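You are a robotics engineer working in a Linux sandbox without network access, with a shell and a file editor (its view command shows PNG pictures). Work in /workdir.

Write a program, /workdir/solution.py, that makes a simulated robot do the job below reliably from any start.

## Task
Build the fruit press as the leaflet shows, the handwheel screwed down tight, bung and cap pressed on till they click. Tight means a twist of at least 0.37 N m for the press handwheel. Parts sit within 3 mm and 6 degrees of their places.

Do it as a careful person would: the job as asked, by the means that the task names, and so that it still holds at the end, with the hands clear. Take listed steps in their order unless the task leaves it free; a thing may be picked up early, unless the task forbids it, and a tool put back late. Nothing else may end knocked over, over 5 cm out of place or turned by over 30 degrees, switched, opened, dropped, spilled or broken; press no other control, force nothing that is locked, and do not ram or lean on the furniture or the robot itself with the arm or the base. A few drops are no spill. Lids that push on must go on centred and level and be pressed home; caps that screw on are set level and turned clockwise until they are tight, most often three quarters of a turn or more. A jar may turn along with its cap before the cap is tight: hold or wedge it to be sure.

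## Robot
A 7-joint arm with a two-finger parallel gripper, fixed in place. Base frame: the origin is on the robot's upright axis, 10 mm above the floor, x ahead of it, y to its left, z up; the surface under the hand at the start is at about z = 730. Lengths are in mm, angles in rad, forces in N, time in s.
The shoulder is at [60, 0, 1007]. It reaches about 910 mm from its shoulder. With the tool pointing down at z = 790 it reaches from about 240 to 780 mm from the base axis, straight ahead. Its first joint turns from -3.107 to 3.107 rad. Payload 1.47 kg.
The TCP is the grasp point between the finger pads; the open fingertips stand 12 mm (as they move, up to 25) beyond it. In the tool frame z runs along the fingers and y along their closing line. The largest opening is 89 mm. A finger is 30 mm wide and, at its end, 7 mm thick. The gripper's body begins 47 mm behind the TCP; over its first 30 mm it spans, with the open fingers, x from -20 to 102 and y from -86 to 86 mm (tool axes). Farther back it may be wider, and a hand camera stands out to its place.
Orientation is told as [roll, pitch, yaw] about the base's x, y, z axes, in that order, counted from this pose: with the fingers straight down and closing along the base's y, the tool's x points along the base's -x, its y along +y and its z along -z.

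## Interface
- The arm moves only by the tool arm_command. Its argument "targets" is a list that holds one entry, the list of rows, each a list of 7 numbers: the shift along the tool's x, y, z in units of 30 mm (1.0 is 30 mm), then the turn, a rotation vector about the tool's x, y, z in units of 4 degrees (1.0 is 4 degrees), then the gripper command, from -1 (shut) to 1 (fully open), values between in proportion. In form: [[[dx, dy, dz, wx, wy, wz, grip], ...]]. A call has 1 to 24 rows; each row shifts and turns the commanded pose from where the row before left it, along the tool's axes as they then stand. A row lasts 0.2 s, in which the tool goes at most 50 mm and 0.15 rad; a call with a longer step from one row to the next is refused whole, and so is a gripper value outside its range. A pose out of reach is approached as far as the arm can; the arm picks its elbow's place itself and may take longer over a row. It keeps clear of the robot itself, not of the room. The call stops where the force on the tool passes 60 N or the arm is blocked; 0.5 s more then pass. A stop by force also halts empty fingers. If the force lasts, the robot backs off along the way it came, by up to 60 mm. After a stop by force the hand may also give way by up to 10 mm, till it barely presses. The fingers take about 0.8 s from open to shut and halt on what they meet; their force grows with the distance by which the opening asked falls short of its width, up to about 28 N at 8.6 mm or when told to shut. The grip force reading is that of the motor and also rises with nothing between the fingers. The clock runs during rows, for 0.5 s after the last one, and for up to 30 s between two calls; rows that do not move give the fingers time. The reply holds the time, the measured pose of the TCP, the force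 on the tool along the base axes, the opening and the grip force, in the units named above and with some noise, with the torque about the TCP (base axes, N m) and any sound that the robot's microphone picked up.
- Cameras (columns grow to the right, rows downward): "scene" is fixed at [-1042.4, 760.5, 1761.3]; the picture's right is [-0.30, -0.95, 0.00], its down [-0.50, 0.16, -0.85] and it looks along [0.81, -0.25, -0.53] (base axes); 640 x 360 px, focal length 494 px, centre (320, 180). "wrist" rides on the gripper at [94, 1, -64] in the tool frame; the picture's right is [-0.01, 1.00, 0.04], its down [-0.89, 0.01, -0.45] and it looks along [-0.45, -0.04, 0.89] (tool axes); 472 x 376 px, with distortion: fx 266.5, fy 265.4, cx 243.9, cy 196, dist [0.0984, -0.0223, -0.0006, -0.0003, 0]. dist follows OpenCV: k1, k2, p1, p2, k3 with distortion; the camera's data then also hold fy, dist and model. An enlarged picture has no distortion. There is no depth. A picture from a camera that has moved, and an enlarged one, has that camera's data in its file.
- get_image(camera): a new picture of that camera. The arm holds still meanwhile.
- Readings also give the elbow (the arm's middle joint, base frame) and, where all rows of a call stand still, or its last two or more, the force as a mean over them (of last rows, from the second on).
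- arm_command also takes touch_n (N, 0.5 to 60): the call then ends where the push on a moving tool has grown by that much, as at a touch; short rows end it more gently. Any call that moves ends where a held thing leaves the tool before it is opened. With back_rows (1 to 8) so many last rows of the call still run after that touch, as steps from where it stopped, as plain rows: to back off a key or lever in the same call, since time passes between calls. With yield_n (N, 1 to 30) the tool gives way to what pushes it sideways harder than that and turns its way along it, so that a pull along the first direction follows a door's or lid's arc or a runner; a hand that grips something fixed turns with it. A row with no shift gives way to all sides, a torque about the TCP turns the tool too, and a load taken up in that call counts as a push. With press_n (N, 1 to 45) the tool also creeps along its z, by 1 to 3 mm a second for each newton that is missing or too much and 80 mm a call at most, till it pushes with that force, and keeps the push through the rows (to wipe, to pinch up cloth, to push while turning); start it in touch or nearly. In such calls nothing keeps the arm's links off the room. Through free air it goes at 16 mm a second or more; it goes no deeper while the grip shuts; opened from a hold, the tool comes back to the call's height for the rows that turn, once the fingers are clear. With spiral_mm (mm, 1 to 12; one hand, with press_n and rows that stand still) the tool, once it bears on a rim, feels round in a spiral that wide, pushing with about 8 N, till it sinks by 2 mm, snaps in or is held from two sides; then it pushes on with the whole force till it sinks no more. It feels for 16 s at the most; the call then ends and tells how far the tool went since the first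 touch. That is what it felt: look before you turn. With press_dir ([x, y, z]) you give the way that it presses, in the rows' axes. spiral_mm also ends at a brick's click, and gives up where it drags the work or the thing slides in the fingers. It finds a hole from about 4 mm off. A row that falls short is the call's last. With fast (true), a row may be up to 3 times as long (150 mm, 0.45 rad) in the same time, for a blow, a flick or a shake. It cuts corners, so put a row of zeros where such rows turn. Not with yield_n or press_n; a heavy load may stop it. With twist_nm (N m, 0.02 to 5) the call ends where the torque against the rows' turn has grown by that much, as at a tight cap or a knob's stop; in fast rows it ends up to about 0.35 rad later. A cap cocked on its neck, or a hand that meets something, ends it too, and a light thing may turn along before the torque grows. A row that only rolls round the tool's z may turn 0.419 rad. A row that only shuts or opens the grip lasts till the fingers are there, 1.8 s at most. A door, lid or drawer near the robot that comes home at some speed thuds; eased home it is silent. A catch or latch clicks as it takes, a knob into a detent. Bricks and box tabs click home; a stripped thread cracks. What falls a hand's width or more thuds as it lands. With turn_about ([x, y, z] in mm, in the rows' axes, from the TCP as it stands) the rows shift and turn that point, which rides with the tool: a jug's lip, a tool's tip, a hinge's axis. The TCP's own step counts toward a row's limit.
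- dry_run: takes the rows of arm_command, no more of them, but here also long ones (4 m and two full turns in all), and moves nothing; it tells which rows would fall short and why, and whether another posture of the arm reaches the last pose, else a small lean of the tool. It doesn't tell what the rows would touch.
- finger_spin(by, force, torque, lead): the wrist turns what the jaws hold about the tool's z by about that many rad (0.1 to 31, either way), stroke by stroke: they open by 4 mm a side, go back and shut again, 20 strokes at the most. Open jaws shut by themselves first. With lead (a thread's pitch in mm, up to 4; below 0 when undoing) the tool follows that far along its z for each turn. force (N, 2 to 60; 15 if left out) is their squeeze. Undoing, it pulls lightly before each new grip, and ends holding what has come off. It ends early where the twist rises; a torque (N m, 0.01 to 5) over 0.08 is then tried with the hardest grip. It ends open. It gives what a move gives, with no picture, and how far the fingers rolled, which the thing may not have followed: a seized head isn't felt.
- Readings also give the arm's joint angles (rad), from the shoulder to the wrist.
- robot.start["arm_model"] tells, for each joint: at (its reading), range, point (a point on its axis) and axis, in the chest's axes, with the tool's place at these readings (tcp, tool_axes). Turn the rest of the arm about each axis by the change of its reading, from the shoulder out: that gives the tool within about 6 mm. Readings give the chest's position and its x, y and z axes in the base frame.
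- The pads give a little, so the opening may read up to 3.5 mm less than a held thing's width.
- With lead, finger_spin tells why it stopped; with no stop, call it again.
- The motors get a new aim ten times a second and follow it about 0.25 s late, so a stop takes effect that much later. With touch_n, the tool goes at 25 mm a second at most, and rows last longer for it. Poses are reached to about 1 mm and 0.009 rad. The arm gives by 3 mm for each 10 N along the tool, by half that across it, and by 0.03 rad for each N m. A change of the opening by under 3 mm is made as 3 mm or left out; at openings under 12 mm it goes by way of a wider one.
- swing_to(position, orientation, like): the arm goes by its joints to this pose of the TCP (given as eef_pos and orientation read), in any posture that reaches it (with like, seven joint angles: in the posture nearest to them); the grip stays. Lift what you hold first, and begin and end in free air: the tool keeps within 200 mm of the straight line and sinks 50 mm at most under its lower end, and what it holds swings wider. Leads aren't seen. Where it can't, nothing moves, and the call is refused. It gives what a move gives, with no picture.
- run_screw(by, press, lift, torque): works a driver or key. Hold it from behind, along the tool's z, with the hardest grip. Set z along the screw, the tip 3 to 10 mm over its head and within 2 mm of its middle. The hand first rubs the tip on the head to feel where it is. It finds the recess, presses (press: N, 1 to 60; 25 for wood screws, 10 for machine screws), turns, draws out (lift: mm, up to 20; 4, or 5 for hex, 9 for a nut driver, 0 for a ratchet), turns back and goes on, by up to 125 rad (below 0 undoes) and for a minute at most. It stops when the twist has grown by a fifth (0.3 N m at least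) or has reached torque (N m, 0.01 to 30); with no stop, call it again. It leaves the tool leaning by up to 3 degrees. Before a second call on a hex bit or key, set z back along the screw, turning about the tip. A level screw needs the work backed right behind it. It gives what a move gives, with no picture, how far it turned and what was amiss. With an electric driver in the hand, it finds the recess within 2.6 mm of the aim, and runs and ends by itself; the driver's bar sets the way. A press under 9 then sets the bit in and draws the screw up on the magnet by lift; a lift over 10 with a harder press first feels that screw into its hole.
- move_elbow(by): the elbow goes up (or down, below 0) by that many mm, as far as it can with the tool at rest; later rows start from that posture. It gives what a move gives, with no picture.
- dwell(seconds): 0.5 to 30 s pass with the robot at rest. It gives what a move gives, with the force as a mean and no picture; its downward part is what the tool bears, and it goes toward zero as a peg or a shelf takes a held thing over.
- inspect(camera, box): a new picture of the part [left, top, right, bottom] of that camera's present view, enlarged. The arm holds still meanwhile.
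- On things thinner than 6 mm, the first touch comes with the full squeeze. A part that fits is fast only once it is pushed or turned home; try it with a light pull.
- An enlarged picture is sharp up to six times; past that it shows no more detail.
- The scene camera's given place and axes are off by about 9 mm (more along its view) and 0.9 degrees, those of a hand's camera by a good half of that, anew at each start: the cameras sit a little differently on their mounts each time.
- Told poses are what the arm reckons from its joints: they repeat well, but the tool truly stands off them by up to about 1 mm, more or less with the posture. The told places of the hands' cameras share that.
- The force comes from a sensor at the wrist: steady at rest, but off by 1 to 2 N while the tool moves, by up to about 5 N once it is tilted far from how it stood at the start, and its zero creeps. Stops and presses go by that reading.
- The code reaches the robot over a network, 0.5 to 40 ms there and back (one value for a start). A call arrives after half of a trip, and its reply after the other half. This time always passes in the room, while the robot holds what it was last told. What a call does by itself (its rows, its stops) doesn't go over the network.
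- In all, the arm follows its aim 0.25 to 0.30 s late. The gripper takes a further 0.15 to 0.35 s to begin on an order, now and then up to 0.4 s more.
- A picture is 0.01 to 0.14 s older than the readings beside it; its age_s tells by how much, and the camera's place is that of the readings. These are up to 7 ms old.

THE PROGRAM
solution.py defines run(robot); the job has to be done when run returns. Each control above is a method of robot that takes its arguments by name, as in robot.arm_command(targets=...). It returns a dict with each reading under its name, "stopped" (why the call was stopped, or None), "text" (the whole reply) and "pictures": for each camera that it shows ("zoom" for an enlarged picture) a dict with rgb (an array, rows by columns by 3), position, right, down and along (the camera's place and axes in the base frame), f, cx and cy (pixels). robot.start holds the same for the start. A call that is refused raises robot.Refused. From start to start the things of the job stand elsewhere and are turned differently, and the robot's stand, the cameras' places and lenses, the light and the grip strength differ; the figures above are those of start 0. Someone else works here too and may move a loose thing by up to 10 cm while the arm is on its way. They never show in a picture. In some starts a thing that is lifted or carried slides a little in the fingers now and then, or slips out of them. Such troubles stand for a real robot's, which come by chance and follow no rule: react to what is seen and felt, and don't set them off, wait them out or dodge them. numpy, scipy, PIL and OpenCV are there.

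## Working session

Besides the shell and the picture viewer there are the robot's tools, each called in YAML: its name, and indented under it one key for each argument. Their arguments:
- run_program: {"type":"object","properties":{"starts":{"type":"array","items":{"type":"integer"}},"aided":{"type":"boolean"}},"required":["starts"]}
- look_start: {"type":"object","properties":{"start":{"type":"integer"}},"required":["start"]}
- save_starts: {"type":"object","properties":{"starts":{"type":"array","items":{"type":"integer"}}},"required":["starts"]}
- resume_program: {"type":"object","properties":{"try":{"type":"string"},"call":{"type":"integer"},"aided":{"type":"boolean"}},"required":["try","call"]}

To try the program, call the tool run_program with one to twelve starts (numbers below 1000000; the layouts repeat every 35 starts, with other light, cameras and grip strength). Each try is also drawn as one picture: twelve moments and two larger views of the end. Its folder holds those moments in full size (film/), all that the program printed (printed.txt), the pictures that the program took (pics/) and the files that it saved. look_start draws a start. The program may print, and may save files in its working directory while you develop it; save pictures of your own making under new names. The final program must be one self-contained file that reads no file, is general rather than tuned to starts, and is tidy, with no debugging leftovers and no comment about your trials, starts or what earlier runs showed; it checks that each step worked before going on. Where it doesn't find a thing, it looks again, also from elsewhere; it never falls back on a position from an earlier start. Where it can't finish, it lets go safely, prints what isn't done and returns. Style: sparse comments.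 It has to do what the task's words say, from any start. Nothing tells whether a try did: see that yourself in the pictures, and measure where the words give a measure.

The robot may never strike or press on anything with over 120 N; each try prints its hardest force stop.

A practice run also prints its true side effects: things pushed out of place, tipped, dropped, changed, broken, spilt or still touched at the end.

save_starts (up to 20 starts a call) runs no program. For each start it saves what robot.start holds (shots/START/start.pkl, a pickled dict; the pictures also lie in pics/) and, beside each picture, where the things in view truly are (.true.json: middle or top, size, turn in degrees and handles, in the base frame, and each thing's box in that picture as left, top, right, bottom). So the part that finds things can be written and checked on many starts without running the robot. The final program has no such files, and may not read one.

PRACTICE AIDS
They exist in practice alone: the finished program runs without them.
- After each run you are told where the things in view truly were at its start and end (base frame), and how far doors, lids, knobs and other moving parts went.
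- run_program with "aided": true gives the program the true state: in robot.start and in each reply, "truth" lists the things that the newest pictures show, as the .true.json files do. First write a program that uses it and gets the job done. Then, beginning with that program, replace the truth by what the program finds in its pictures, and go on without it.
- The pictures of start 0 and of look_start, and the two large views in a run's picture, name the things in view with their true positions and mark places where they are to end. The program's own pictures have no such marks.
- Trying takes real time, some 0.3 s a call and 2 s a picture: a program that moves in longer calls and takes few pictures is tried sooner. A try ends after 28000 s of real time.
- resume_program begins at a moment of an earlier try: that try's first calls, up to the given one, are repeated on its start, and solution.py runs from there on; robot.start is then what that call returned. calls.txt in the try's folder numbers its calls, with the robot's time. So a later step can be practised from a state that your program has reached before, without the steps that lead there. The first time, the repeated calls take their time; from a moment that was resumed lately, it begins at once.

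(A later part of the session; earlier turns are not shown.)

```bash
cd /workdir && cat dev/src/g_mover.py dev/src/h_handler.py
```

```text
BALL = unit(Box([-1, -1, -1], [1, 1, 0]).surface(0.3))


class Mover:
    """Takes the hand from place to place, clear of what is on the table."""

    def __init__(self, robot):
        self.arm = Arm(robot)
        self.camera = HandCamera(self.arm)
        self.bench = Bench()
        self.held, self.hold = None, None
        housing = self.camera.mount @ Box([-25, -22, -26], [25, 22, 4]).surface(8)
        bracket = np.linspace([30, 0, -118], self.camera.mount @ [0, 0, -20], 8)[:, None] + CORNERS * [8, 6, 8]
        self.camera_cloud = np.vstack([housing, *bracket])

    def cloud(self, pose, *openings):
        """Points on the hand, its camera, the wrist and the near end of the forearm."""
        wrist, posture = wrist_centre(pose), upright_posture(pose)
        elbow = SHOULDER + 298 * yawed(posture[0]) @ turn([0, posture[1] + 0.177, 0]) @ UP
        joints = np.vstack([np.linspace(pose @ [0, 0, -247], wrist, 3), np.linspace(wrist, elbow, 8)[1:4]])
        hand = np.vstack([self.camera_cloud] + [hand_cloud(round(opening)) for opening in openings])
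        return np.vstack([pose @ hand, *(joints[:, None] + 58 * BALL)])

    def straight_path(self, goal):
        a, b = to_arm_coordinates(self.arm.aim), to_arm_coordinates(goal)
        d = b - a
        steps = max(np.hypot(d[0] * max(a[1], b[1]), d[1]) / 30, np.linalg.norm([d[0] + d[3], d[4], d[5]]) / 0.125)
        return np.linspace(a, b, 3 * int(steps) + 4)

    def can_reach(self, goal):
        return self.arm.can_follow([within_reach(c) for c in self.straight_path(goal + 60 * UP)[3::3]] + [goal])

    def route(self, goal, openings):
        """Poses from above here to above the goal, as low as is safe."""
        path, relief = self.straight_path(goal), self.bench.relief(12, [self.held])
        for _ in range(2):
            for c in path:
                pose = within_reach(c)
                c[2] += max(0, relief.overlap(np.vstack([self.cloud(pose, *openings), pose @ self.load()])))
        z = maximum_filter1d(path[:, 2], 7)
        path[:, 2] = np.minimum(np.maximum.accumulate(z), np.maximum.accumulate(z[::-1])[::-1])
        return [within_reach(c) for c in path[::3]]

    def rise(self, height):
        arm = self.arm
        if height > 2:
            arm.follow([within_reach(to_arm_coordinates(arm.aim + UP * height * k / 3)) for k in (1, 2, 3)], 18)

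    def load(self):
        return self.hold @ (self.held.size * self.held.frame) if self.held else np.zeros((0, 3))

    def untwist(self):
        """Straightens the arm's posture, well above everything since the tool sways meanwhile."""
        arm, bench = self.arm, self.bench
        points = np.vstack([self.cloud(arm.aim, arm.width), arm.aim @ self.load()])
        print("   untwist", arm.reply["joint angles"])  #dbg
        height = arm.aim.p[2] + 50 + max(bench.relief(18, [self.held]).overlap(points), bench.table + 200 - points[:, 2].min())
        for _ in range(3):
            try:
                self.rise(height - arm.aim.p[2])
            except OutOfReach:
                arm.lift_elbow()
        if arm.aim.p[2] > height - 50:
            arm.straighten()

    def go_neutral(self):
        """Takes up a plain posture high over the table."""
        self.untwist()
        angle = azimuth(self.arm.aim.p)
        self.go(Pose(polar(angle, 450, self.bench.table + 340), hand_axes(angle)))
        self.arm.straighten()

    def go(self, goal, opening=None):
        """Rises, crosses and comes down to the goal."""
        arm = self.arm
        if abs(arm.reply["joint angles"][2]) > 1.2 or abs(arm.reply["joint angles"][4]) > 2:
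            self.untwist()
        for tries_left in (2, 1, 0):
            poses = self.route(goal, [arm.width] if opening is None else np.linspace(arm.width, opening, 3))
            try:
                self.rise(poses[0].p[2] - arm.aim.p[2])
                if opening is not None:
                    arm.grip = opening / 44.5 - 1
                arm.follow(poses[1:], 34)
                break
            except OutOfReach:
                if not tries_left:
                    raise
                self.untwist()
        if apart(poses[-1].p, arm.aim.p) > 3:
            arm.follow(poses[-1:], 16)
        if np.linalg.norm(poses[-1].p - goal.p) > 0.3:
            arm.follow([goal], 16)

    def standpoints(self, target, distance, angles):
        """Goes to one viewpoint after another, leaving out those that are out of reach."""
        relief = self.bench.relief(12, [self.held])
        for roll, slant in angles:
            pose = within_reach(to_arm_coordinates(self.camera.standpoint(target, distance, roll, slant)))
            pose += UP * max(0, relief.overlap(self.cloud(pose, 89)))
            if self.can_reach(pose):
                self.go(pose, 89)
                yield pose

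    def size_up_base(self):
        """Finds the base, and calibrates the hand camera on the table round it."""
        bench, camera = self.bench, self.camera
        self.arm.follow([self.arm.aim + UP * max(0, bench.table + 370 - self.arm.aim.p[2])])
        self.arm.straighten()
        scene = View(self.arm.robot.get_image(camera="scene")["pictures"]["scene"], Pose())
        centre = reddest_disc([scene], bench.table + 45)[0]
        behind = Pose(centre * [1, 1, 0] + bench.table * UP, yawed(azimuth(centre))) @ Pose([110, 0, 0])
        bench.things = [Thing("leaflet", behind, 1.1)]
        wide, close = [], []
        for _ in self.standpoints(centre, 380, [(2.2, 0), (1.1, 0.35), (0, 0), (0, 0.3), (-1.1, 0.35), (-2.2, 0), (-1.5, -0.35)]):
            wide.append(camera.take())
            close.append(camera.zoom(centre, 130))
        tiles = self.scan(azimuth(centre), 65 * DEG)
        camera.correction, bench.table = calibrate(wide + tiles, centre, bench.table)
        for view in close:
            view.camera = view.told @ camera.correction
        bench.find_base(close, reddest_disc(wide, bench.table + 45)[0])
        bench.find_leaflet(wide + tiles)
        return tiles

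    def scan(self, middle, half_angle):
        tiles = []
        for angle in np.linspace(middle + half_angle, middle - half_angle, int(half_angle / 0.11) + 1):
            pose = Pose(polar(angle + 0.12, 560, self.bench.table + 400), hand_axes(angle + 0.12 - np.pi / 2, 0.2))
            try:
                self.go(pose, 89)
            except OutOfReach:
                continue
            tiles += [self.camera.take((0, 0, 0.55, 0.55)), self.camera.take((0.45, 0, 1, 0.55))]
        return tiles
Grasp = collections.namedtuple("Grasp", "tool width opening cost")

# For upright parts: the width between the pads, the height of the fingertips, and the hand's leans in degrees.
GRIPS = {
    "bung": (20.5, 20, (0,)), "drain grid": (23.6, 7.5, (38,)), "pressing plate": (34.8, 43, (35, 41)),
    "block": (51.4, 6, (35, 43, 50)), "thrust ring": (34, 2, (0, 30, 45)), "handwheel": (50.1, 4, (0,)),
    "cap": (21.3, 6, (0,)), "stave": (10, 76, (25,)), "hoop": (15.3, 14.5, (0,)),
}
LYING, ON_EDGE = turn([0, np.pi / 2, 0]), turn([np.pi / 2, 0, 0])
RESTS = {"bung": [LYING, np.eye(3)], "cap": [np.eye(3), LYING], "stave": [LYING, ON_EDGE, np.eye(3)]}
FOUND = 0.05
FAR_LEANS = (0, 20, 35, 45, 52)


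def pinch(point, yaw, lean, width, inset=12.0):
    """The tool pose that has point on the fingertips' edge, near its low corner."""
    axes = hand_axes(yaw, lean)
    return Pose(point - axes @ [-inset * np.clip(lean / 0.43, -1, 1), 0, fingertip(width)], axes)


def grasps(thing, leans=None):
    """Ways to take an upright part, with the tool's pose in the part's frame."""
    width, height, own_leans = GRIPS[thing.kind]
    width, height = width * thing.size, height * thing.size
    yaws = np.linspace(0, 2 * np.pi, SYMMETRY.get(thing.kind, 24), endpoint=False)
    for (rank, lean), yaw in itertools.product(enumerate(leans or own_leans), yaws):
        if thing.kind == "stave":
            tools = [pinch(height * UP, yaw + np.pi / 2, lean * DEG, width, 4.5)]
        elif thing.kind == "hoop":
            tools = [pinch(height * UP + side * thing.size * heading(yaw + np.pi / 2), yaw, lean * DEG, width) for side in (-61.2, 61.2)]
        else:
            tools = [pinch(height * UP, yaw, lean * DEG, width)]
        for tool, slack in itertools.product(tools, (14, 7)):
            yield Grasp(tool + UP * max(0, 2 - lowest_tip(tool, width)), width, width + slack, rank + 7 / slack)


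def lying_grasps(thing):
    """Ways to take a part that lies on its side: across it, or by its ends."""
    axis = thing.pose.R[:, 2]
    along, length = np.arctan2(axis[1], axis[0]), 2 * thing.bounds.half[2] * thing.size
    corners = thing.at(thing.frame)
    leans = [(lean, 0) for lean in (57, 45, -33, 0, 30, 15)] + [(0, -10), (0, 10)] * (thing.kind != "stave")
    for quarter, (lean, bank), share, slack in itertools.product(range(4), leans, (0.6, 0.7, 0.8, 0.9), (14, 7)):
        if quarter % 2 and (length > 60 or share > 0.6 or bank):
            continue
        yaw = along + quarter * np.pi / 2
        width = np.ptp(corners @ heading(yaw + np.pi / 2))
        point = thing.pose @ [0, 0, length * (0.5 if quarter % 2 else share)]
        drop = thing.middle[2] - corners[:, 2].min() - 2
        tool = Pose(point, turn(bank * DEG * heading(yaw))) @ pinch(-drop * UP, yaw, lean * DEG, width, 15)
        tool += tool.R[:, 2] * (lowest_tip(tool, width + slack) - point[2] + drop) * bool(bank)
        yield Grasp(thing.pose.inv() @ tool, width, width + slack, 7 / slack + 3 * share + 3 * (quarter % 2) + 2 * bool(bank))


def lowest_tip(tool, opening):
    return (tool @ (CORNERS * [15, opening / 2 + 7, 0] + fingertip(opening) * UP))[:, 2].min()


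def turned(pose, count):
    return [pose @ Pose(R=yawed(2 * np.pi * k / count)) for k in range(count)]


class Handler(Mover):
    """Picks parts up and puts them down."""

    def awkwardness(self, pose, openings, reliefs):
        """A cost for working at this pose; infinite where the hand cannot be."""
        if not in_reach(pose):
            return np.inf
        cloud = self.cloud(pose, *openings)
        tight = next((cost for cost, relief in reliefs if relief.overlap(cloud) <= 0), np.inf)
        straight_wrist = 3 * np.clip(0.5 - upright_posture(pose)[5], 0, 0.6)
        return tight + straight_wrist + 0.2 * to_arm_coordinates(pose)[3] ** 2 + max(0, stretch(pose) - 615) / 15

    def plan(self, thing, options, goals, ignore=()):
        """The best grasp that can bring thing to one of the goals, and that goal; or None."""
        margins = ((0, 8), (1, 4), (3, 2), (8, 0))
        around = [(cost, self.bench.relief(margin, [thing])) for cost, margin in margins]
        there = [(cost, self.bench.relief(margin, [thing, *ignore])) for cost, margin in margins]
        options = [(g.cost + self.awkwardness(thing.pose @ g.tool, (g.width, g.opening), around), g) for g in options]
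        plans = []
        for cost, grasp in sorted(options, key=lambda option: option[0]):
            if cost == np.inf or len({id(plan[1]) for plan in plans}) > 5:
                break
            for goal in goals:
                total = cost + self.awkwardness(goal @ grasp.tool, (grasp.width, grasp.width + 7), there)
                if total < np.inf:
                    plans.append((total, grasp, goal))
        refused = set()
        for total, grasp, goal in sorted(plans, key=lambda plan: plan[0]):
            if len(refused) > 8 or refused & {id(grasp), id(goal)}:
                continue
            if not self.can_reach(thing.pose @ grasp.tool):
                refused.add(id(grasp))
            elif not self.can_reach(goal @ grasp.tool):
                refused.add(id(goal))
            else:
                print("   plan %.1f" % total, to_arm_coordinates(thing.pose @ grasp.tool), to_arm_coordinates(goal @ grasp.tool))  #dbg
                return grasp, goal
        return None

    def others(self, thing):
        return [other for other in self.bench.things if other is not thing and apart(other.middle, thing.middle) < 200]

    def check_place(self, thing):
        """Refines where a part is from a close look, just before it is gripped."""
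        view = self.camera.zoom(thing.middle, thing.radius + 12)
        seen = Thing(thing.kind, thing.pose, thing.size)
        turns = thing.kind in SYMMETRY or thing.pose.tilt > 1
        loose = freedom(level=2, height=0.6, yaw=0.08 * turns, tilt=0.015 * (thing.kind == "stave"), growth=0.01)
        support = fit(seen, [view], loose, (7, 3, 1.5), self.others(thing))
        print("   check", thing.kind, "%.2f" % support, seen.middle - thing.middle, "yaw %.1f tilt %.1f s %.3f" % (np.linalg.norm(turn_vector(seen.pose.R @ thing.pose.R.T)) / DEG, seen.pose.tilt / DEG, seen.size / thing.size))  #dbg
        dump("check", [view], [seen], self.others(thing))  #dbg
        if support < (0.15 if thing.faint else 0.4):
            raise Missing(f"the {thing.kind} does not show where it was")
        thing.pose = Pose(thing.pose.p, seen.pose.R)
        thing.pose += (seen.middle - thing.middle) * [1, 1, 0]

    def look_for(self, thing, near):
        """Finds a part again that was moved or has fallen."""
        bench = self.bench
        near = near * [1, 1, 0] + bench.table * UP
        views = [self.camera.zoom(near, 170) for _ in self.standpoints(near, 330, [(1.2, 0.3), (0, 0), (-1.2, 0.3)])]
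        for everywhere in (False, True):
            edges = self.table_edges(self.scan(azimuth(bench.base.pose.p), 80 * DEG)) if everywhere else EdgeMap(views, near - 190, near + 190, bench.table)
            found = [bench.spot(thing.kind, edges, rest, 0.0, [thing]) for rest in RESTS.get(thing.kind, [np.eye(3)])]
            score, seen = max(found, key=lambda entry: entry[0])
            print("   look_for", thing.kind, ["%.2f" % f[0] for f in found], seen.middle, seen.middle - near)  #dbg
            dump("look", views, [seen])  #dbg
            if score > FOUND:
                thing.faint = apart(seen.middle, thing.middle) < 4
                thing.pose = seen.pose
                return
        raise Trouble(f"the {thing.kind} cannot be found")

    def table_edges(self, tiles):
        middle = azimuth(self.bench.base.pose.p)
        reach = np.array([polar(middle + angle, radius, 0) for angle in np.linspace(-1.3, 1.3, 9) for radius in (200, 950)])
        return EdgeMap(tiles, reach.min(0), reach.max(0), self.bench.table, 2.0)

    def take(self, thing, grasp):
        arm = self.arm
        clear = np.ptp(thing.at(thing.frame)[:, 2]).clip(0, 22) + 4
        self.go(thing.pose @ grasp.tool + (clear + 22) * UP, grasp.opening)
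        self.check_place(thing)
        pose = thing.pose @ grasp.tool
        arm.follow([pose + clear * UP], 12)
        if arm.feel(-clear * UP, 5) and arm.pose.p[2] > pose.p[2] + 2:
            raise Missing(f"the fingers met something beside the {thing.kind}")
        arm.jaws(0)
        print("   grip w %.1f of %.1f" % (arm.width, grasp.width), pose.inv() @ arm.pose.p, arm.force)  #dbg
        if not -4.5 < arm.width - grasp.width < 2.5:
            arm.jaws(grasp.opening)
            raise Missing(f"the fingers did not close on the {thing.kind}")
        self.held, self.hold = thing, grasp.tool.inv() + (arm.pose.inv() @ pose.p) * [1, 0, 1]

    def check_hold(self):
        """Measures how the held part sits in the fingers."""
        thing, tool = self.held, self.arm.pose
        thing.pose = tool @ self.hold
        view = self.camera.zoom(thing.middle, thing.radius + 15)
        x, y, z = tool.R.T
        lever, sag = thing.pose.p - tool @ [0, 0, 18], 0.03 if thing.kind == "hoop" else 0.003
        loose = np.array([np.r_[shift + np.cross(spin, lever), spin, 0] for shift, spin in (
            (x, 0 * x), (z, 0 * x), (0.3 * y, 0 * x), (0 * x, 0.04 * y), (0 * x, sag * x), (0 * x, 0.003 * z))])
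        seen = Thing(thing.kind, thing.pose, thing.size)
        support = fit(seen, [view], np.vstack([loose, freedom(growth=0.01)]), (6, 3, 1.5), self.others(thing))
        print("   hold", "%.2f" % support, "foot", (seen.pose.p - thing.pose.p) @ yawed(tool.yaw), "turn", turn_vector(seen.pose.R @ thing.pose.R.T) @ tool.R / DEG, "s %.3f" % (seen.size / thing.size))  #dbg
        dump("hold", [view], [seen], self.others(thing))  #dbg
        thing.pose = seen.pose
        self.hold = tool.inv() @ seen.pose

    def let_go(self, pose, slack=8):
        self.held.pose, self.held = pose, None
        self.arm.jaws(self.arm.width + slack)
        self.arm.follow([self.arm.aim + 12 * UP], 4)
        self.rise(self.bench.relief(12).overlap(self.cloud(self.arm.aim, self.arm.width)))

    def clear_spots(self, thing):
        """Roomy places on the table, well within reach."""
        bench = self.bench
        grid = level_grid(bench.base.pose.p - 600, bench.base.pose.p + 600, 15, bench.table).reshape(-1, 3)
        grid = grid[[cv2.pointPolygonTest(bench.extent, p[:2], True) > -10 for p in grid]]
        relief = bench.relief(0, [thing])
        room = cv2.distanceTransform((relief.heights < bench.table + 2).astype(np.uint8), cv2.DIST_L2, 5)
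        x, y = (grid[:, :2].astype(int) - Relief.LOW).T
        room = room[y, x] - thing.bounds.half[:2].max()
        merit = room.clip(None, 75) - 0.2 * abs(apart(grid, SHOULDER) - 540) - 0.04 * apart(grid, thing.middle)
        merit[room < 12] = -np.inf
        while merit.max() > -np.inf:
            spot = grid[merit.argmax()]
            merit[apart(grid, spot) < 70] = -np.inf
            yield spot

    def set_down(self, goal):
        self.go(goal @ self.hold.inv() + 14 * UP)
        self.check_hold()
        self.arm.follow([goal @ self.hold.inv() + 6 * UP], 8)
        if not self.arm.feel(-12 * UP, 3, 1.5):
            raise Trouble(f"the {self.held.kind} did not meet the table")
        print("   down", (self.arm.pose @ self.hold).p - goal.p)  #dbg
        self.let_go(goal)

    def put_aside(self):
        """Stands the held part on a clear patch of the table."""
        reliefs = [(0, self.bench.relief(4, [self.held]))]
        goals = [goal for spot in itertools.islice(self.clear_spots(self.held), 3) for goal in turned(Pose(spot), 12)]
        self.set_down(min(goals, key=lambda goal: self.awkwardness(goal @ self.hold.inv() + 3 * UP, [self.arm.width + 8], reliefs)))

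    def rearrange(self, thing):
        """Stands a part up, or brings it to where it is easier to take."""
        bench, lying = self.bench, thing.pose.tilt > 1
        options = list(lying_grasps(thing) if lying else grasps(thing, FAR_LEANS))
        spots = list(itertools.islice(self.clear_spots(thing), 6))
        choices = (turned(Pose(spot), 12) for spot in spots)
        if lying:
            choices = itertools.chain(choices, (self.handy_lies(thing, spot) for spot in spots))
        for goals in choices:
            plan = goals and self.plan(thing, options, goals)
            if plan:
                self.take(thing, plan[0])
                return self.set_down(plan[1])
        raise OutOfReach(f"the hand cannot get at the {thing.kind}")

    def handy_lies(self, thing, spot):
        """Ways for a part to lie at a spot with room for the hand to stand it up."""
        lowest = thing.at(thing.frame)[:, 2].min()
        level = thing.pose + -np.r_[thing.middle[:2], lowest]
        reliefs, lies = [(0, self.bench.relief(2, [thing]))], []
        for place in turned(Pose(spot), 16):
            twin = Thing(thing.kind, place @ level, thing.size)
            if any(g.tool.R[2, 2] < -0.8 and self.awkwardness(twin.pose @ g.tool + 2 * UP, [g.opening], reliefs) < 3
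                   for g in lying_grasps(twin)):
                lies.append(twin.pose)
        return lies

    def fetch(self, thing, goals, ignore=()):
        """Takes a part so that it can go to one of the goals, and returns that goal."""
        if np.any(np.abs(self.arm.reply["joint angles"][2::2]) > (1.2, 1.5, 2)):
            self.go_neutral()
        for _ in range(5):
            plan = thing.pose.tilt < 1 and self.plan(thing, grasps(thing), goals, ignore)
            if plan:
                self.take(thing, plan[0])
                return plan[1]
            self.rearrange(thing)
        raise Trouble(f"no grip was found for the {thing.kind}")
```

```bash
cd /workdir && cat dev/src/i_steps.py dev/src/z_dbg.py; cat dev/m.py; cat dev/lg.sh dev/build.py dev/ed.py
```

```text
PARTS = ("hoop", "pressing plate", "block", "block", "handwheel", "thrust ring", "bung", "cap", "drain grid")
ORDER = ("bung", "drain grid", *["stave"] * 10, "hoop", "pressing plate", "block", "block", "thrust ring", "handwheel", "cap")
STACK = (49, 109, 129, 149)
PITCH, WHEEL_SEAT, ROLL_LIMIT, TIGHT = 6.0, 157.5, 2.3, 0.37
PROBES = [radius * heading(2 * np.pi * np.arange(count) / count) for radius, count in ((0, 1), (0, 1), (1.4, 6), (2.8, 12))]


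class Builder(Handler):
    def take_stock(self):
        bench = self.bench
        edges = self.table_edges(self.size_up_base())
        score, rack = bench.spot("full rack", edges)
        bench.things.append(Thing("rack", rack.pose, bench.size))
        bench.things += [Thing("stave", Pose(rack.at(slot), rack.pose.R), bench.size) for slot in RACK_SLOTS]
        for kind in PARTS:
            score, thing = bench.spot(kind, edges, LYING if kind == "bung" else np.eye(3))
            print(kind, "%.2f" % score, thing.middle)  #dbg
            bench.things.append(thing)
        bench.extent = cv2.convexHull(np.vstack([thing.at(thing.frame)[:, :2] for thing in bench.things]).astype(np.float32))

    def seat(self, height, radius=0.0, angle=0.0):
        base = self.bench.base
        return Pose(base.at(radius * heading(angle) + height * UP), base.pose.R @ yawed(angle))

    def line_up(self, goal, gap):
        """Hovers over a goal on the base, and returns the tool pose for it as the hand camera sees it."""
        base = self.bench.base
        self.go(goal @ self.hold.inv() + gap * UP)
        self.check_hold()
        seen = Thing("base", base.pose, base.size)
        views = [self.camera.zoom(base.at([0, 0, 60]), 115)]
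        support = fit(seen, views, freedom(level=1, height=0.3, yaw=0.003), (3, 1.5), self.others(base))
        print("   base", "%.2f" % support, (seen.pose.p - base.pose.p) @ yawed(self.arm.pose.yaw), "%.2f" % (wrap(seen.pose.yaw - base.pose.yaw) / DEG))  #dbg
        dump("base", views, [seen], self.others(base))  #dbg
        return seen.pose @ base.pose.inv() @ goal @ self.hold.inv()

    def engage(self, mouth, depth, force, gap=10):
        """Feels the held part into, or onto, what begins at the pose mouth."""
        arm = self.arm
        for offsets in PROBES:
            tool = self.line_up(mouth, gap)
            arm.follow([tool + gap * UP, tool + 8 * UP], 14)
            for offset in offsets:
                arm.follow([tool + offset + 3.5 * UP], 5)
                touched = arm.feel(-(3.5 + depth) * UP, force, 1.2)
                print("   probe", offset, touched, (arm.pose.p - tool.p) @ yawed(tool.yaw), arm.force)  #dbg
                if not touched or arm.pose.p[2] < tool.p[2] - 0.6 * depth:
                    return tool
                arm.follow([tool + offset + 3.5 * UP], 8)
        raise Trouble(f"the {self.held.kind} would not go in")

    def lower(self, height, force, beyond=4):
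        """Lowers the held part till it bears, and returns how far its foot is above that height."""
        foot = lambda: (self.arm.pose @ self.hold).p[2] - height
        if foot() < 8 or not self.arm.feel(-(foot() - 4) * UP, force):
            self.arm.feel(-(foot() + beyond) * UP, force, 1.5)
        print("   lower %.1f" % foot(), self.arm.force)  #dbg
        return foot()

    def thread(self, thing, seat):
        """Slides a part down the spindle."""
        top = self.seat(SPINDLE_TOP)
        deepest = {"drain grid": top + -100 * UP, "pressing plate": seat + 6 * UP}.get(thing.kind, seat)
        goal = self.fetch(thing, turned(deepest, 24))
        self.engage(Pose(top.p, goal.R), 6, 5)
        if self.lower(deepest.p[2], 6, 4 * (deepest is seat)) > 3:
            raise Trouble(f"the {thing.kind} does not go down")
        self.let_go(Pose(seat.p, goal.R))

    def set_stave(self, thing, seat):
        goal = self.fetch(thing, turned(seat, 2), [self.bench.base, *self.bench.all("stave")])
        self.engage(goal + (SOCKET_TOP - FLOOR) * thing.size * UP, 7, 8, 88)
        if self.lower(seat.p[2], 5) > 3:
            raise Trouble("the stave does not go down")
        self.let_go(goal)

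    def set_hoop(self, thing, seat):
        """Lowers the hoop as far as the inner finger allows; it clings to the staves, so is not lifted again."""
        arm = self.arm
        goal = self.fetch(thing, turned(seat, 20), [self.bench.base, *self.bench.all("stave")])
        tool = self.line_up(Pose(self.seat(STAVE_TOP).p, goal.R), 10)
        arm.follow([tool + 3.5 * UP], 5)
        arm.feel(-(self.fingertip_height() - 1.5) * UP, 10, 1.5)
        print("   hoop released at %.1f" % self.fingertip_height(), arm.force)  #dbg
        self.let_go(goal, 14)

    def settle_hoop(self, thing):
        self.press_hoop(15)
        self.centre_hoop()
        self.spread_staves()
        for force in (15, 25, 35):
            if self.press_hoop(force) and self.centre_hoop():
                return
        raise Trouble(f"the {thing.kind} does not sit level and centred")

    def fingertip_height(self):
        return (self.arm.pose @ [0, 0, fingertip(0)] - self.seat(STAVE_TOP).p)[2]

    def press_flange(self, point, force):
        """Bears on the hoop with the shut fingers."""
        self.go(pinch(point + 24 * UP, azimuth(point), 0, 0), 0)
        self.arm.feel(-25 * UP, 2, 1.5)
        print("   touch %.1f" % self.fingertip_height(), end="")  #dbg
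        self.arm.press(force)

    def press_hoop(self, force):
        """Presses on four sides, and tells whether the hoop is down."""
        centre, heights = self.seat(STAVE_TOP).p, []
        for angle in azimuth(centre) + np.array([0, 2, 1, 3]) * np.pi / 2:
            self.press_flange(centre + 61 * self.bench.size * heading(angle), force)
            self.arm.ease()
            heights.append(self.fingertip_height())
            self.arm.follow([self.arm.aim + 10 * UP], 4)
        print("   pressed", np.array(heights))  #dbg
        return np.ptp(heights) < 1.5 and np.mean(heights) < 4

    def centre_hoop(self):
        """Nudges the hoop to the middle from outside, and tells whether it is there."""
        arm, centre = self.arm, self.seat(HOOP_SEAT - 5).p
        for beyond in (1, 1.2, 1.6, 2, 2.5):
            offset = self.hoop_offset()
            if np.linalg.norm(offset) < 1.3:
                return True
            out = unit(offset)
            yaw = azimuth(centre) + wrap(2 * (np.arctan2(out[1], out[0]) - azimuth(centre))) / 2
            start = pinch(centre + (69 * self.bench.size + 15 + 12) * out, yaw, 0, 0)
            self.go(start + 30 * UP, 0)
            arm.feel(-30 * UP, 3)
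            touched = arm.feel(-(12 + beyond) * out, 9, 1.2)
            print("   nudge", touched, arm.force)  #dbg
            arm.follow([start], 4)
        return np.linalg.norm(self.hoop_offset()) < 2.5

    def spread_staves(self):
        """Nudges each stave upright from inside with the fingers' narrow side."""
        arm, centre = self.arm, self.seat(STAVE_TOP).p
        for side in (-1, 1):
            rolls = wrap(self.bench.base.pose.yaw + np.arange(10) * np.pi / 5 - azimuth(centre))
            for k, yaw in enumerate(azimuth(centre) + np.sort(rolls[np.argsort(abs(rolls))[:5]])[::side]):
                out, axes = side * heading(yaw), hand_axes(yaw, -side * 15 * DEG)
                start = Pose(centre + (52 * self.bench.size - 9) * out - axes @ [side * 15, 0, fingertip(0) - 5], axes)
                if k:
                    arm.follow([start], 8)
                else:
                    self.go(start + 12 * UP, 0)
                    if arm.feel(-12 * UP, 3, 2):
                        raise Trouble("the fingers do not get inside the hoop")
                touched = arm.feel(8 * out, 4, 1.5)
                print("   spread", touched, "%.1f" % ((arm.pose.p - start.p) @ out), arm.force @ yawed(yaw) * [side, side, 1])  #dbg
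                arm.follow([start], 4)
            arm.follow([arm.aim + 15 * UP], 6)

    def hoop_offset(self):
        seat, hoop = self.seat(HOOP_SEAT), Thing("hoop", self.seat(HOOP_SEAT), self.bench.size)
        views = [self.camera.zoom(seat.p, 85) for _ in self.standpoints(seat.p, 250, [(0, 0)])]
        support = fit(hoop, views, freedom(level=2, height=0.5, growth=0.01), (8, 4, 1.5))
        print("   hoop %.2f" % support, hoop.pose.p - seat.p)  #dbg
        dump("peek", views, self.bench.all("stave") + [hoop], self.bench.things)  #dbg
        return (hoop.pose.p - seat.p) * [1, 1, 0]

    def start_fit(self, thing, seat):
        """Sets the bung or the cap on its seat, as far as a light push takes it."""
        arm = self.arm
        goal = self.fetch(thing, turned(seat, 24))
        arm.heard = ""
        tool = self.engage(goal + 9.5 * thing.size * UP, 4, 5)
        arm.press(10, 8)
        print("   started", arm.pose.p - tool.p, arm.force)  #dbg
        arm.ease()
        self.let_go(tool @ self.hold + (arm.pose.p - tool.p) * UP)

    def press_home(self, thing):
        """Presses on a part's top with the shut fingers until it snaps in."""
        arm, top = self.arm, thing.at(2 * thing.bounds.middle)
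        reliefs = [(cost, self.bench.relief(margin, [thing])) for cost, margin in ((0, 4), (2, 2), (8, 0))]
        pose = min((pinch(top, yaw, 0, 0) for yaw in np.arange(0, 360, 10) * DEG),
                   key=lambda pose: self.awkwardness(pose + -4 * UP, [0], reliefs))
        self.go(pose + 8 * UP, 0)
        if not arm.feel(-16 * UP, 3, 1.5):
            raise Missing(f"the {thing.kind} is not on its seat")
        print("   top %.1f" % ((arm.pose.p[2] - 25.5 - self.bench.base.pose.p[2]) / thing.size), end=" ")  #dbg
        for force in range(15, 50, 5):
            arm.press(force, 6)
            print(force, arm.pose.p - pose.p, end=" ")  #dbg
            if "snap" in arm.heard:
                break
        else:
            arm.feel(-5 * UP, 12, 0.5)
        arm.ease()
        print("top %.1f" % ((arm.pose.p[2] - 25.5 - self.bench.base.pose.p[2]) / thing.size))  #dbg
        arm.follow([arm.aim + 12 * UP], 4)
        if "snap" not in arm.heard:
            raise Trouble(f"the {thing.kind} does not snap in")

    def start_wheel(self, thing, seat):
        goal = self.fetch(thing, turned(seat, 24))
        tool = self.engage(Pose(self.seat(SPINDLE_TOP).p, goal.R), 4, 4)
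        self.arm.press(3)
        thing.pose = tool @ self.hold + (self.arm.pose.p - tool.p) * UP
        self.turn_wheel(min(1.5, ROLL_LIMIT + 0.5 - self.arm.reply["joint angles"][6]), 0.1, 0.2)
        self.let_go(thing.pose, 14)

    def screw_wheel(self, thing):
        self.fetch(thing, [thing.pose])
        try:
            self.screw_down(thing)
            self.tighten_wheel()
        finally:
            self.let_go(thing.pose, 22)

    def turn_wheel(self, angle, pace, twist):
        """Turns the held wheel clockwise by pace a row, and tells whether the twist stopped it."""
        arm, wheel = self.arm, self.held
        start, lead = arm.pose, PITCH * wheel.size / (2 * np.pi)
        screwed = lambda a: Pose(wheel.pose.p - lead * a * UP, yawed(-a)) @ Pose(-wheel.pose.p)
        rows = arm.rows([screwed(a) @ arm.aim for a in np.linspace(0, angle, int(angle / pace) + 2)[1:]], 30, 0.145)
        why = arm.send(rows, press_n=2, twist_nm=twist)
        arm.resync_loaded()
        done = angle / 2 + wrap(start.yaw - arm.pose.yaw - angle / 2)
        wheel.pose = screwed(done) @ wheel.pose
        if start.p[2] - arm.pose.p[2] < lead * done - 1.5:
            wheel.pose += UP * (lead * done - start.p[2] + arm.pose.p[2])
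        print("   turn %.0f" % (done / DEG), "%.1f" % ((wheel.pose.p[2] - self.bench.base.pose.p[2]) / wheel.size), (arm.pose @ self.hold).p - wheel.pose.p, arm.force, arm.reply["moment"][2])  #dbg
        return bool(why)

    def regrip_wheel(self):
        """Opens, rolls back by as many knobs as the wrist allows and shuts again."""
        arm, wheel = self.arm, self.held
        grasp = next(grasps(wheel))
        arm.jaws(grasp.width + 22)
        knobs = int((arm.reply["joint angles"][6] + ROLL_LIMIT) / (np.pi / 3))
        first = round(wrap(arm.pose.yaw - (wheel.pose @ grasp.tool).yaw) / (np.pi / 3))
        poses = [wheel.pose @ Pose(R=yawed((first + k) * np.pi / 3)) @ grasp.tool for k in range(knobs + 1)]
        arm.follow(poses)
        arm.follow(poses[-1:])
        self.idle_twist = arm.twist()
        arm.jaws(0)
        self.hold = poses[-1].inv() @ wheel.pose
        print("   regrip %.1f" % (arm.width - grasp.width), arm.pose.p - poses[-1].p, arm.force)  #dbg

    def screw_down(self, wheel):
        """Runs the wheel down its thread, the last of the way slowly, until it bears."""
        arm, seat = self.arm, self.seat(WHEEL_SEAT).p[2]
        for _ in range(16):
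            if arm.reply["joint angles"][6] > ROLL_LIMIT - 0.7:
                self.regrip_wheel()
            room = ROLL_LIMIT - arm.reply["joint angles"][6]
            free = (wheel.pose.p[2] - seat - 1.5) / (PITCH * wheel.size) * 2 * np.pi
            stiff = self.turn_wheel(min(free, room), 0.14, 0.2) if free > 0.2 else self.turn_wheel(room, 0.02, 0.18)
            if stiff and free < 2:
                return
        raise Trouble("the handwheel does not run down")

    def tighten_wheel(self):
        arm = self.arm
        for _ in range(4):
            self.regrip_wheel()
            width = arm.width
            for _ in range(25):
                arm.send([[0, 0, 0, 0, 0, 0.2, arm.grip]])
                twist = arm.twist() - self.idle_twist
                print("%.2f/%.1f" % (twist, arm.width - width), end=" ")  #dbg
                if twist > TIGHT + 0.15 or arm.width > width + 1.5:
                    break
            print("idle", self.idle_twist)  #dbg
            arm.resync()
            self.held.pose = Pose(self.held.pose.p, yawed((arm.pose @ self.hold).yaw + (arm.width - width) / 21))
            if twist > TIGHT + 0.05:
                return
        raise Trouble("the handwheel does not get tight")

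    def sits_at(self, thing, seat):
        """Looks whether a part that left the fingers has fallen into its place."""
        seen = Thing(thing.kind, seat, thing.size)
        views = [self.camera.zoom(seen.middle, seen.radius + 12) for _ in self.standpoints(seen.middle, 260, [(1.6, 0.25), (-1.6, 0.25)])]
        support = fit(seen, views, freedom(level=1, height=1), (3, 1.5), [other for other in self.others(seen) if other is not thing])
        print("   sits_at %.2f" % support, seen.pose.p - seat.p)  #dbg
        dump("sits", views, [seen], self.others(seen))  #dbg
        return support > 0.35

    def fit_part(self, thing, seat, place, finish=None):
        """Places a part and makes it fast, setting about it anew after a mishap."""
        placed, mishap, last_seen = False, None, None
        for _ in range(6):
            try:
                if self.held:
                    self.put_aside()
                if isinstance(mishap, OutOfReach):
                    self.go_neutral()
                if last_seen is not None:
                    placed = apart(last_seen, seat.p) < 15 and self.sits_at(thing, seat)
                    if placed:
                        thing.pose = seat
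                    else:
                        self.look_for(thing, last_seen)
                    last_seen = None
                if not placed:
                    place(thing, seat)
                    placed = True
                return finish and finish(thing)
            except Trouble as trouble:
                print(f"{thing.kind}: {trouble}")
                mishap = trouble
                if isinstance(trouble, Dropped):
                    self.held, last_seen = None, self.arm.pose @ self.hold @ thing.bounds.middle
                elif isinstance(trouble, Missing):
                    last_seen = thing.middle
        raise mishap

    def steps(self):
        """For each part in the leaflet's order: the part, its seat, how it is placed and how it is made fast."""
        seat, parts = self.seat, self.bench.all
        yield parts("bung")[0], seat(DRAIN_TOP - 9, DRAIN_RADIUS), self.start_fit, self.press_home
        yield parts("drain grid")[0], seat(FLOOR), self.thread
        for k, stave in enumerate(parts("stave")):
            yield stave, seat(FLOOR, SOCKET_RADIUS, k * np.pi / 5), self.set_stave
        yield parts("hoop")[0], seat(HOOP_SEAT), self.set_hoop, self.settle_hoop
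        for part, height in zip(parts("pressing plate") + parts("block") + parts("thrust ring"), STACK):
            yield part, seat(height), self.thread
        yield parts("handwheel")[0], seat(SPINDLE_TOP - 4), self.start_wheel, self.screw_wheel
        yield parts("cap")[0], seat(SPINDLE_TOP - 10), self.start_fit, self.press_home

    def stand_clear(self):
        """Puts down whatever is held, and takes the hand up and away."""
        if self.held:
            try:
                self.put_aside()
            except Trouble:
                self.arm.feel(-400 * UP, 3)
                self.let_go(self.arm.pose @ self.hold)
        self.go_neutral()


def run(robot):
    builder, undone = Builder(robot), list(ORDER)
    try:
        builder.take_stock()
        for step in builder.steps():
            print(step[0].kind.split()[-1], builder.arm.reply["t"]); save_state(builder, "s%02d.pkl" % (len(ORDER) - len(undone)))  #dbg
            builder.fit_part(*step)
            undone.pop(0)
    except (Trouble, robot.Refused) as trouble:
        print(f"Stopped: {trouble}. Not fitted: {', '.join(undone)}.")
    final_report(builder)  #dbg
    try:
        builder.stand_clear()
    except (Trouble, robot.Refused) as trouble:
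        print(f"The hand could not be taken clear: {trouble}.")
    print(" " * 2900)  #dbg
import pickle, time, traceback  #dbg
DUMPS = []  #dbg
def dump(tag, views, things, others=()):  #dbg
    pack = lambda ts: [(t.kind, t.pose.p, t.pose.R, t.size) for t in ts]  #dbg
    DUMPS.append(tag); pickle.dump(([dict(rgb=v.rgb, f=v.f, c=v.centre, p=v.camera.p, R=v.camera.R, clear=np.packbits(v.clear), tp=v.tool.p, tR=v.tool.R) for v in views], pack(things), pack(others)), open("d%03d_%s_%s.pkl" % (len(DUMPS), tag, things[0].kind.replace(" ", "")), "wb"))  #dbg
def save_state(b, name):  #dbg
    pickle.dump(([(t.kind, t.pose.p, t.pose.R, t.size) for t in b.bench.things], b.bench.table, b.bench.extent, b.camera.correction.p, b.camera.correction.R, b.camera.lens, b.camera.told_mount.p, b.camera.told_mount.R), open(name, "wb"))  #dbg
def load_state(robot, name):  #dbg
    T, table, extent, cp, cR, lens, mp, mR = pickle.load(open(name, "rb")); robot.start["pictures"] = {"wrist": lens}  #dbg
    b = Builder(robot); B = b.bench; B.things = [Thing(k, Pose(p, R), s) for k, p, R, s in T]; B.base = B.things[0]; B.size = B.base.size; B.table = table; B.extent = extent  #dbg
    b.camera.correction = Pose(cp, cR); b.camera.told_mount = Pose(mp, mR); b.arm.grip = b.arm.width / 44.5 - 1; return b  #dbg
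def final_report(b):  #dbg
    if b.held or not b.bench.base: return  #dbg
    c = b.seat(123).p  #dbg
    try: [dump("end", [b.camera.zoom(c, 110)], b.bench.things) for _ in b.standpoints(c, 300, [(1.6, .4), (0, 0)])]; print("END", b.seat(0).p, b.bench.size, b.bench.base.pose.yaw / DEG)  #dbg
    except Trouble as t: print("report", t)  #dbg
import sys; sys.path.insert(0,'/workdir/dev')
from mock import *
def one(n):
  b,r=builder(n,len(sys.argv)!=2); B=b.bench; t0=time.time(); out=[]
  for t,seat,f,*_ in b.steps():
    k=len(r.takes)
    try: f(t,seat)
    except Trouble as e: out.append('FAIL '+str(e)); b.held=None
    if t.kind=='handwheel': t.pose=b.seat(157.5)
    if len(r.takes)-k>1: out.append(f'{t.kind}x{len(r.takes)-k}')
  print(n,round(r.t),r.calls,round(time.time()-t0),round(r.worst),out,flush=True)
import multiprocessing as mp
cv2.setNumThreads(1)
with mp.Pool(os.cpu_count()) as p: p.map(one,list(map(int,sys.argv[1:])) if sys.argv[1:] else [n for n in range(35) if os.path.exists(f'/tmp/found{n}.pkl')],1)
#!/bin/bash
# brief log: steps, troubles
for r in "$@"; do echo "== $r"; grep -v "^   \(plan\|check\|grip\|hold\|base\|down\|press\|lower\)\|^ *$\|probe.*False" runs/$r/printed.txt | tail -n +11 | cut -c1-150 | awk '/^(stave|block|bung|grid|hoop|plate|ring|wheel|cap) [0-9]/{printf "%s@%d ",$1,$2; n=1; next} {if(n)print ""; n=0; print}'; echo; done
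import sys,glob,re
final='final' in sys.argv
extra=[a for a in sys.argv[1:] if a.endswith('.py')]
s='\n\n'.join(open(f).read().rstrip()+'\n' for f in sorted(glob.glob('/workdir/dev/src/*.py'))+extra)
if final: s=''.join(l for l in s.splitlines(True) if '#dbg' not in l)
open('/workdir/dev/sol.py' if 'lib' in sys.argv else '/workdir/solution.py','w').write(s)
def sub(f,a,b):
    import glob
    p,=glob.glob('/workdir/dev/src/'+f+'*'); s=open(p).read(); assert s.count(a)==1,(f,a,s.count(a)); open(p,'w').write(s.replace(a,b))
def between(f,a,b):
    import glob
    s=open(glob.glob('/workdir/dev/src/'+f+'*')[0]).read(); return s[s.index(a):s.index(b) if b else None]
def replace(f,a,b,new): sub(f,between(f,a,b),new)
```

```bash
cd /workdir && nproc && ls /tmp/found*.pkl | wc -l && python3 dev/build.py lib && python3 dev/build.py && python3 -c "import solution" && time OMP_NUM_THREADS=1 OPENBLAS_NUM_THREADS=1 python3 dev/m.py 2>&1 | tail -40
```

```text
2
29
0 508 372 11 617 ['bungx3']
1 510 381 14 614 ['bungx3', 'handwheelx2']
2 488 375 12 608 ['bungx3', 'handwheelx2']
3 507 387 13 640 ['bungx3', 'hoopx2', 'handwheelx2']
4 465 350 8 573 ['bungx2']
5 476 352 8 611 ['bungx2']
8 460 349 8 570 ['bungx2']
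7 502 373 16 631 ['bungx3', 'capx2']
11 481 363 9 613 ['bungx2', 'capx2']
10 480 363 14 610 ['bungx3']
13 465 349 8 633 ['bungx2']
12 498 378 10 624 ['bungx3', 'handwheelx2']
15 502 391 9 593 ['FAIL no grip was found for the bung', 'bungx5']
14 476 363 12 610 ['bungx3']
17 475 348 8 632 ['bungx2']
18 479 351 8 560 ['bungx2']
19 494 370 12 633 ['bungx3']
20 480 364 14 635 ['bungx3']
21 480 362 11 578 ['bungx3']
22 469 350 8 615 ['bungx2']
25 482 351 8 625 ['bungx2']
23 485 374 12 619 ['bungx3', 'stavex2']
26 463 349 8 584 ['bungx2']
27 445 331 10 640 ['FAIL the hand cannot get at the bung', 'capx2']
28 492 376 9 610 ['bungx3', 'handwheelx2']
30 483 368 13 615 ['bungx3']
31 494 365 11 627 ['bungx3']
32 461 351 8 600 ['bungx2']
33 529 403 15 616 ['bungx4', 'stavex2', 'handwheelx2']
real	2m39.204s
user	5m1.109s
sys	0m1.691s
```

run_program:
  starts: [4,13,1,17]

```text
start 4: the program ran to its end; ended at 730 s after 702 calls; force stops 0; side effects: none; picture: runs/042_start4/film.png
truly, at the start (base frame, mm): oak stave middle [306.0, 597.0, 784.0], turned -159.0 degrees; oak stave middle [319.0, 560.0, 784.0], turned -159.0 degrees; oak stave middle [333.0, 523.0, 784.0], turned -159.0 degrees; oak stave middle [347.0, 487.0, 784.0], turned -159.0 degrees; oak stave middle [361.0, 450.0, 784.0], turned -159.0 degrees; oak stave middle [361.0, 618.0, 784.0], turned -159.0 degrees; oak stave middle [375.0, 581.0, 784.0], turned -159.0 degrees; oak stave middle [389.0, 544.0, 784.0], turned -159.0 degrees; oak stave middle [403.0, 508.0, 784.0], turned -159.0 degrees; oak stave middle [416.0, 471.0, 784.0], turned -159.0 degrees; basket hoop middle [377.0, 22.0, 746.0], turned 167.0 degrees; drain grid middle [490.0, -214.0, 744.0], turned 94.0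 degrees; pressing plate middle [538.0, 57.0, 764.0], turned -126.0 degrees; pressing block middle [346.0, 368.0, 746.0], turned 79.0 degrees; pressing block middle [658.0, -124.0, 746.0], turned 174.0 degrees; thrust ring middle [310.0, 231.0, 740.0], turned 151.0 degrees
truly, at the end (base frame, mm): oak stave middle [306.0, 597.0, 784.0], turned -159.0 degrees; oak stave middle [319.0, 560.0, 784.0], turned -159.0 degrees; oak stave middle [333.0, 523.0, 784.0], turned -159.0 degrees; oak stave middle [347.0, 487.0, 784.0], turned -159.0 degrees; oak stave middle [361.0, 450.0, 784.0], turned -159.0 degrees; oak stave middle [361.0, 618.0, 784.0], turned -159.0 degrees; oak stave middle [375.0, 581.0, 784.0], turned -159.0 degrees; oak stave middle [389.0, 544.0, 784.0], turned -159.0 degrees; oak stave middle [403.0, 508.0, 784.0], turned -159.0 degrees; oak stave middle [416.0, 471.0, 784.0], turned -159.0 degrees; basket hoop middle [377.0, 22.0, 746.0], turned 167.0 degrees; drain grid middle [490.0, -214.0, 744.0], turned 94.0 degrees; pressing plate middle [538.0, 57.0, 764.0], turned -126.0 degrees; pressing block middle [346.0, 368.0, 746.0], turned 79.0 degrees; pressing block middle [658.0, -124.0, 746.0], turned 174.0 degrees; thrust ring middle [310.0, 231.0, 740.0], turned 151.0 degrees

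start 13: the program ran to its end; ended at 1236 s after 946 calls; force stops 0; side effects: none; picture: runs/042_start13/film.png
truly, at the start (base frame, mm): oak stave middle [378.0, 535.0, 787.0], turned -173.0 degrees; oak stave middle [383.0, 496.0, 787.0], turned -173.0 degrees; oak stave middle [387.0, 456.0, 787.0], turned -173.0 degrees; oak stave middle [392.0, 417.0, 787.0], turned -173.0 degrees; oak stave middle [396.0, 378.0, 787.0], turned -173.0 degrees; oak stave middle [438.0, 542.0, 787.0], turned -173.0 degrees; oak stave middle [442.0, 503.0, 787.0], turned -173.0 degrees; oak stave middle [447.0, 463.0, 787.0], turned -173.0 degrees; oak stave middle [451.0, 424.0, 787.0], turned -173.0 degrees; oak stave middle [456.0, 385.0, 787.0], turned -173.0 degrees; basket hoop middle [413.0, -104.0, 749.0], turned -37.0 degrees; drain grid middle [448.0, -242.0, 747.0], turned -27.0 degrees; pressing plate middle [624.0, 16.0, 768.0], turned -157.0 degrees; pressing block middle [547.0, -350.0, 749.0], turned 138.0 degrees; pressing block middle [308.0, 572.0, 749.0], turned -45.0 degrees; thrust ring middle [340.0, 163.0, 743.0], turned 10.0 degrees
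truly, at the end (base frame, mm): oak stave middle [518.0, 213.0, 814.0], turned -126.0 degrees; oak stave middle [578.0, 232.0, 814.0], turned 162.0 degrees; oak stave middle [616.0, 182.0, 814.0], turned -90.0 degrees; oak stave middle [579.0, 130.0, 814.0], turned -163.0 degrees; oak stave middle [519.0, 150.0, 814.0], turned 126.0 degrees; oak stave middle [545.0, 232.0, 814.0], turned -161.0 degrees; oak stave middle [605.0, 213.0, 814.0], turned 127.0 degrees; oak stave middle [605.0, 150.0, 814.0], turned -126.0 degrees; oak stave middle [546.0, 131.0, 814.0], turned 162.0 degrees; oak stave middle [508.0, 181.0, 814.0], turned -91.0 degrees; basket hoop middle [563.0, 182.0, 849.0], turned -37.0 degrees; pressing plate middle [561.0, 182.0, 815.0], turned -158.0 degrees; pressing block middle [563.0, 182.0, 871.0], turned 38.0 degrees; pressing block middle [561.0, 181.0, 852.0], turned 43.0 degrees; thrust ring middle [562.0, 181.0, 884.0], turned -26.0 degrees; press handwheel middle [562.0, 181.0, 896.0], turned -34.0 degrees

start 1: the program ran to its end; ended at 769 s after 715 calls; force stops 0; side effects: none; picture: runs/042_start1/film.png
truly, at the start (base frame, mm): oak stave middle [492.0, 366.0, 800.0], turned 160.0 degrees; oak stave middle [478.0, 326.0, 800.0], turned 160.0 degrees; oak stave middle [463.0, 285.0, 800.0], turned 160.0 degrees; oak stave middle [449.0, 245.0, 800.0], turned 160.0 degrees; oak stave middle [434.0, 205.0, 800.0], turned 160.0 degrees; oak stave middle [554.0, 344.0, 800.0], turned 160.0 degrees; oak stave middle [539.0, 304.0, 800.0], turned 160.0 degrees; oak stave middle [525.0, 263.0, 800.0], turned 160.0 degrees; oak stave middle [510.0, 223.0, 800.0], turned 160.0 degrees; oak stave middle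 [495.0, 182.0, 800.0], turned 160.0 degrees; basket hoop middle [458.0, -304.0, 758.0], turned 29.0 degrees; drain grid middle [462.0, -535.0, 756.0], turned -179.0 degrees; pressing plate middle [647.0, -251.0, 779.0], turned -10.0 degrees; pressing block middle [614.0, -372.0, 758.0], turned 0.0 degrees; pressing block middle [653.0, -510.0, 758.0], turned -29.0 degrees; thrust ring middle [420.0, 112.0, 752.0], turned -149.0 degrees
truly, at the end (base frame, mm): oak stave middle [492.0, 366.0, 800.0], turned 160.0 degrees; oak stave middle [478.0, 326.0, 800.0], turned 160.0 degrees; oak stave middle [463.0, 285.0, 800.0], turned 160.0 degrees; oak stave middle [449.0, 245.0, 800.0], turned 160.0 degrees; oak stave middle [434.0, 205.0, 800.0], turned 160.0 degrees; oak stave middle [554.0, 344.0, 800.0], turned 160.0 degrees; oak stave middle [539.0, 304.0, 800.0], turned 160.0 degrees; oak stave middle [525.0, 263.0, 800.0], turned 160.0 degrees; oak stave middle [510.0, 223.0, 800.0], turned 160.0 degrees; oak stave middle [495.0, 182.0, 800.0], turned 160.0 degrees; basket hoop middle [458.0, -304.0, 758.0], turned 29.0 degrees; drain grid middle [462.0, -535.0, 756.0], turned -179.0 degrees; pressing plate middle [647.0, -251.0, 779.0], turned -10.0 degrees; pressing block middle [614.0, -372.0, 758.0], turned 0.0 degrees; pressing block middle [653.0, -510.0, 758.0], turned -29.0 degrees; thrust ring middle [420.0, 112.0, 752.0], turned -149.0 degrees

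start 17: the program ran to its end; ended at 1316 s after 998 calls; force stops 0; side effects: none; picture: runs/042_start17/film.png
truly, at the start (base frame, mm): oak stave middle [179.0, 602.0, 788.0], turned -148.0 degrees; oak stave middle [202.0, 567.0, 788.0], turned -148.0 degrees; oak stave middle [224.0, 531.0, 788.0], turned 30.0 degrees; oak stave middle [247.0, 496.0, 788.0], turned -148.0 degrees; oak stave middle [270.0, 460.0, 788.0], turned -148.0 degrees; oak stave middle [234.0, 637.0, 788.0], turned -148.0 degrees; oak stave middle [256.0, 601.0, 788.0], turned -148.0 degrees; oak stave middle [279.0, 566.0, 788.0], turned -148.0 degrees; oak stave middle [301.0, 530.0, 788.0], turned -148.0 degrees; oak stave middle [324.0, 494.0, 788.0], turned -148.0 degrees; basket hoop middle [562.0, 42.0, 747.0], turned 85.0 degrees; drain grid middle [647.0, -74.0, 745.0], turned -62.0 degrees; pressing plate middle [688.0, 254.0, 767.0], turned 169.0 degrees; pressing block middle [894.0, 124.0, 747.0], turned 45.0 degrees; pressing block middle [73.0, 579.0, 747.0], turned -129.0 degrees; thrust ring middle [423.0, 136.0, 741.0], turned -132.0 degrees
truly, at the end (base frame, mm): oak stave middle [495.0, 301.0, 817.0], turned 143.0 degrees; oak stave middle [476.0, 366.0, 817.0], turned -108.0 degrees; oak stave middle [531.0, 404.0, 817.0], turned -3.0 degrees; oak stave middle [585.0, 364.0, 817.0], turned -75.0 degrees; oak stave middle [563.0, 300.0, 817.0], turned -144.0 degrees; oak stave middle [476.0, 330.0, 817.0], turned -73.0 degrees; oak stave middle [497.0, 394.0, 817.0], turned -143.0 degrees; oak stave middle [564.0, 393.0, 817.0], turned 142.0 degrees; oak stave middle [584.0, 329.0, 817.0], turned -109.0 degrees; oak stave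 middle [529.0, 290.0, 817.0], turned 179.0 degrees; basket hoop middle [530.0, 347.0, 854.0], turned 119.0 degrees; pressing plate middle [531.0, 347.0, 817.0], turned 37.0 degrees; pressing block middle [530.0, 348.0, 878.0], turned 5.0 degrees; pressing block middle [529.0, 348.0, 858.0], turned 39.0 degrees; thrust ring middle [530.0, 348.0, 892.0], turned -129.0 degrees; press handwheel middle [530.0, 347.0, 905.0], turned 38.0 degrees
```

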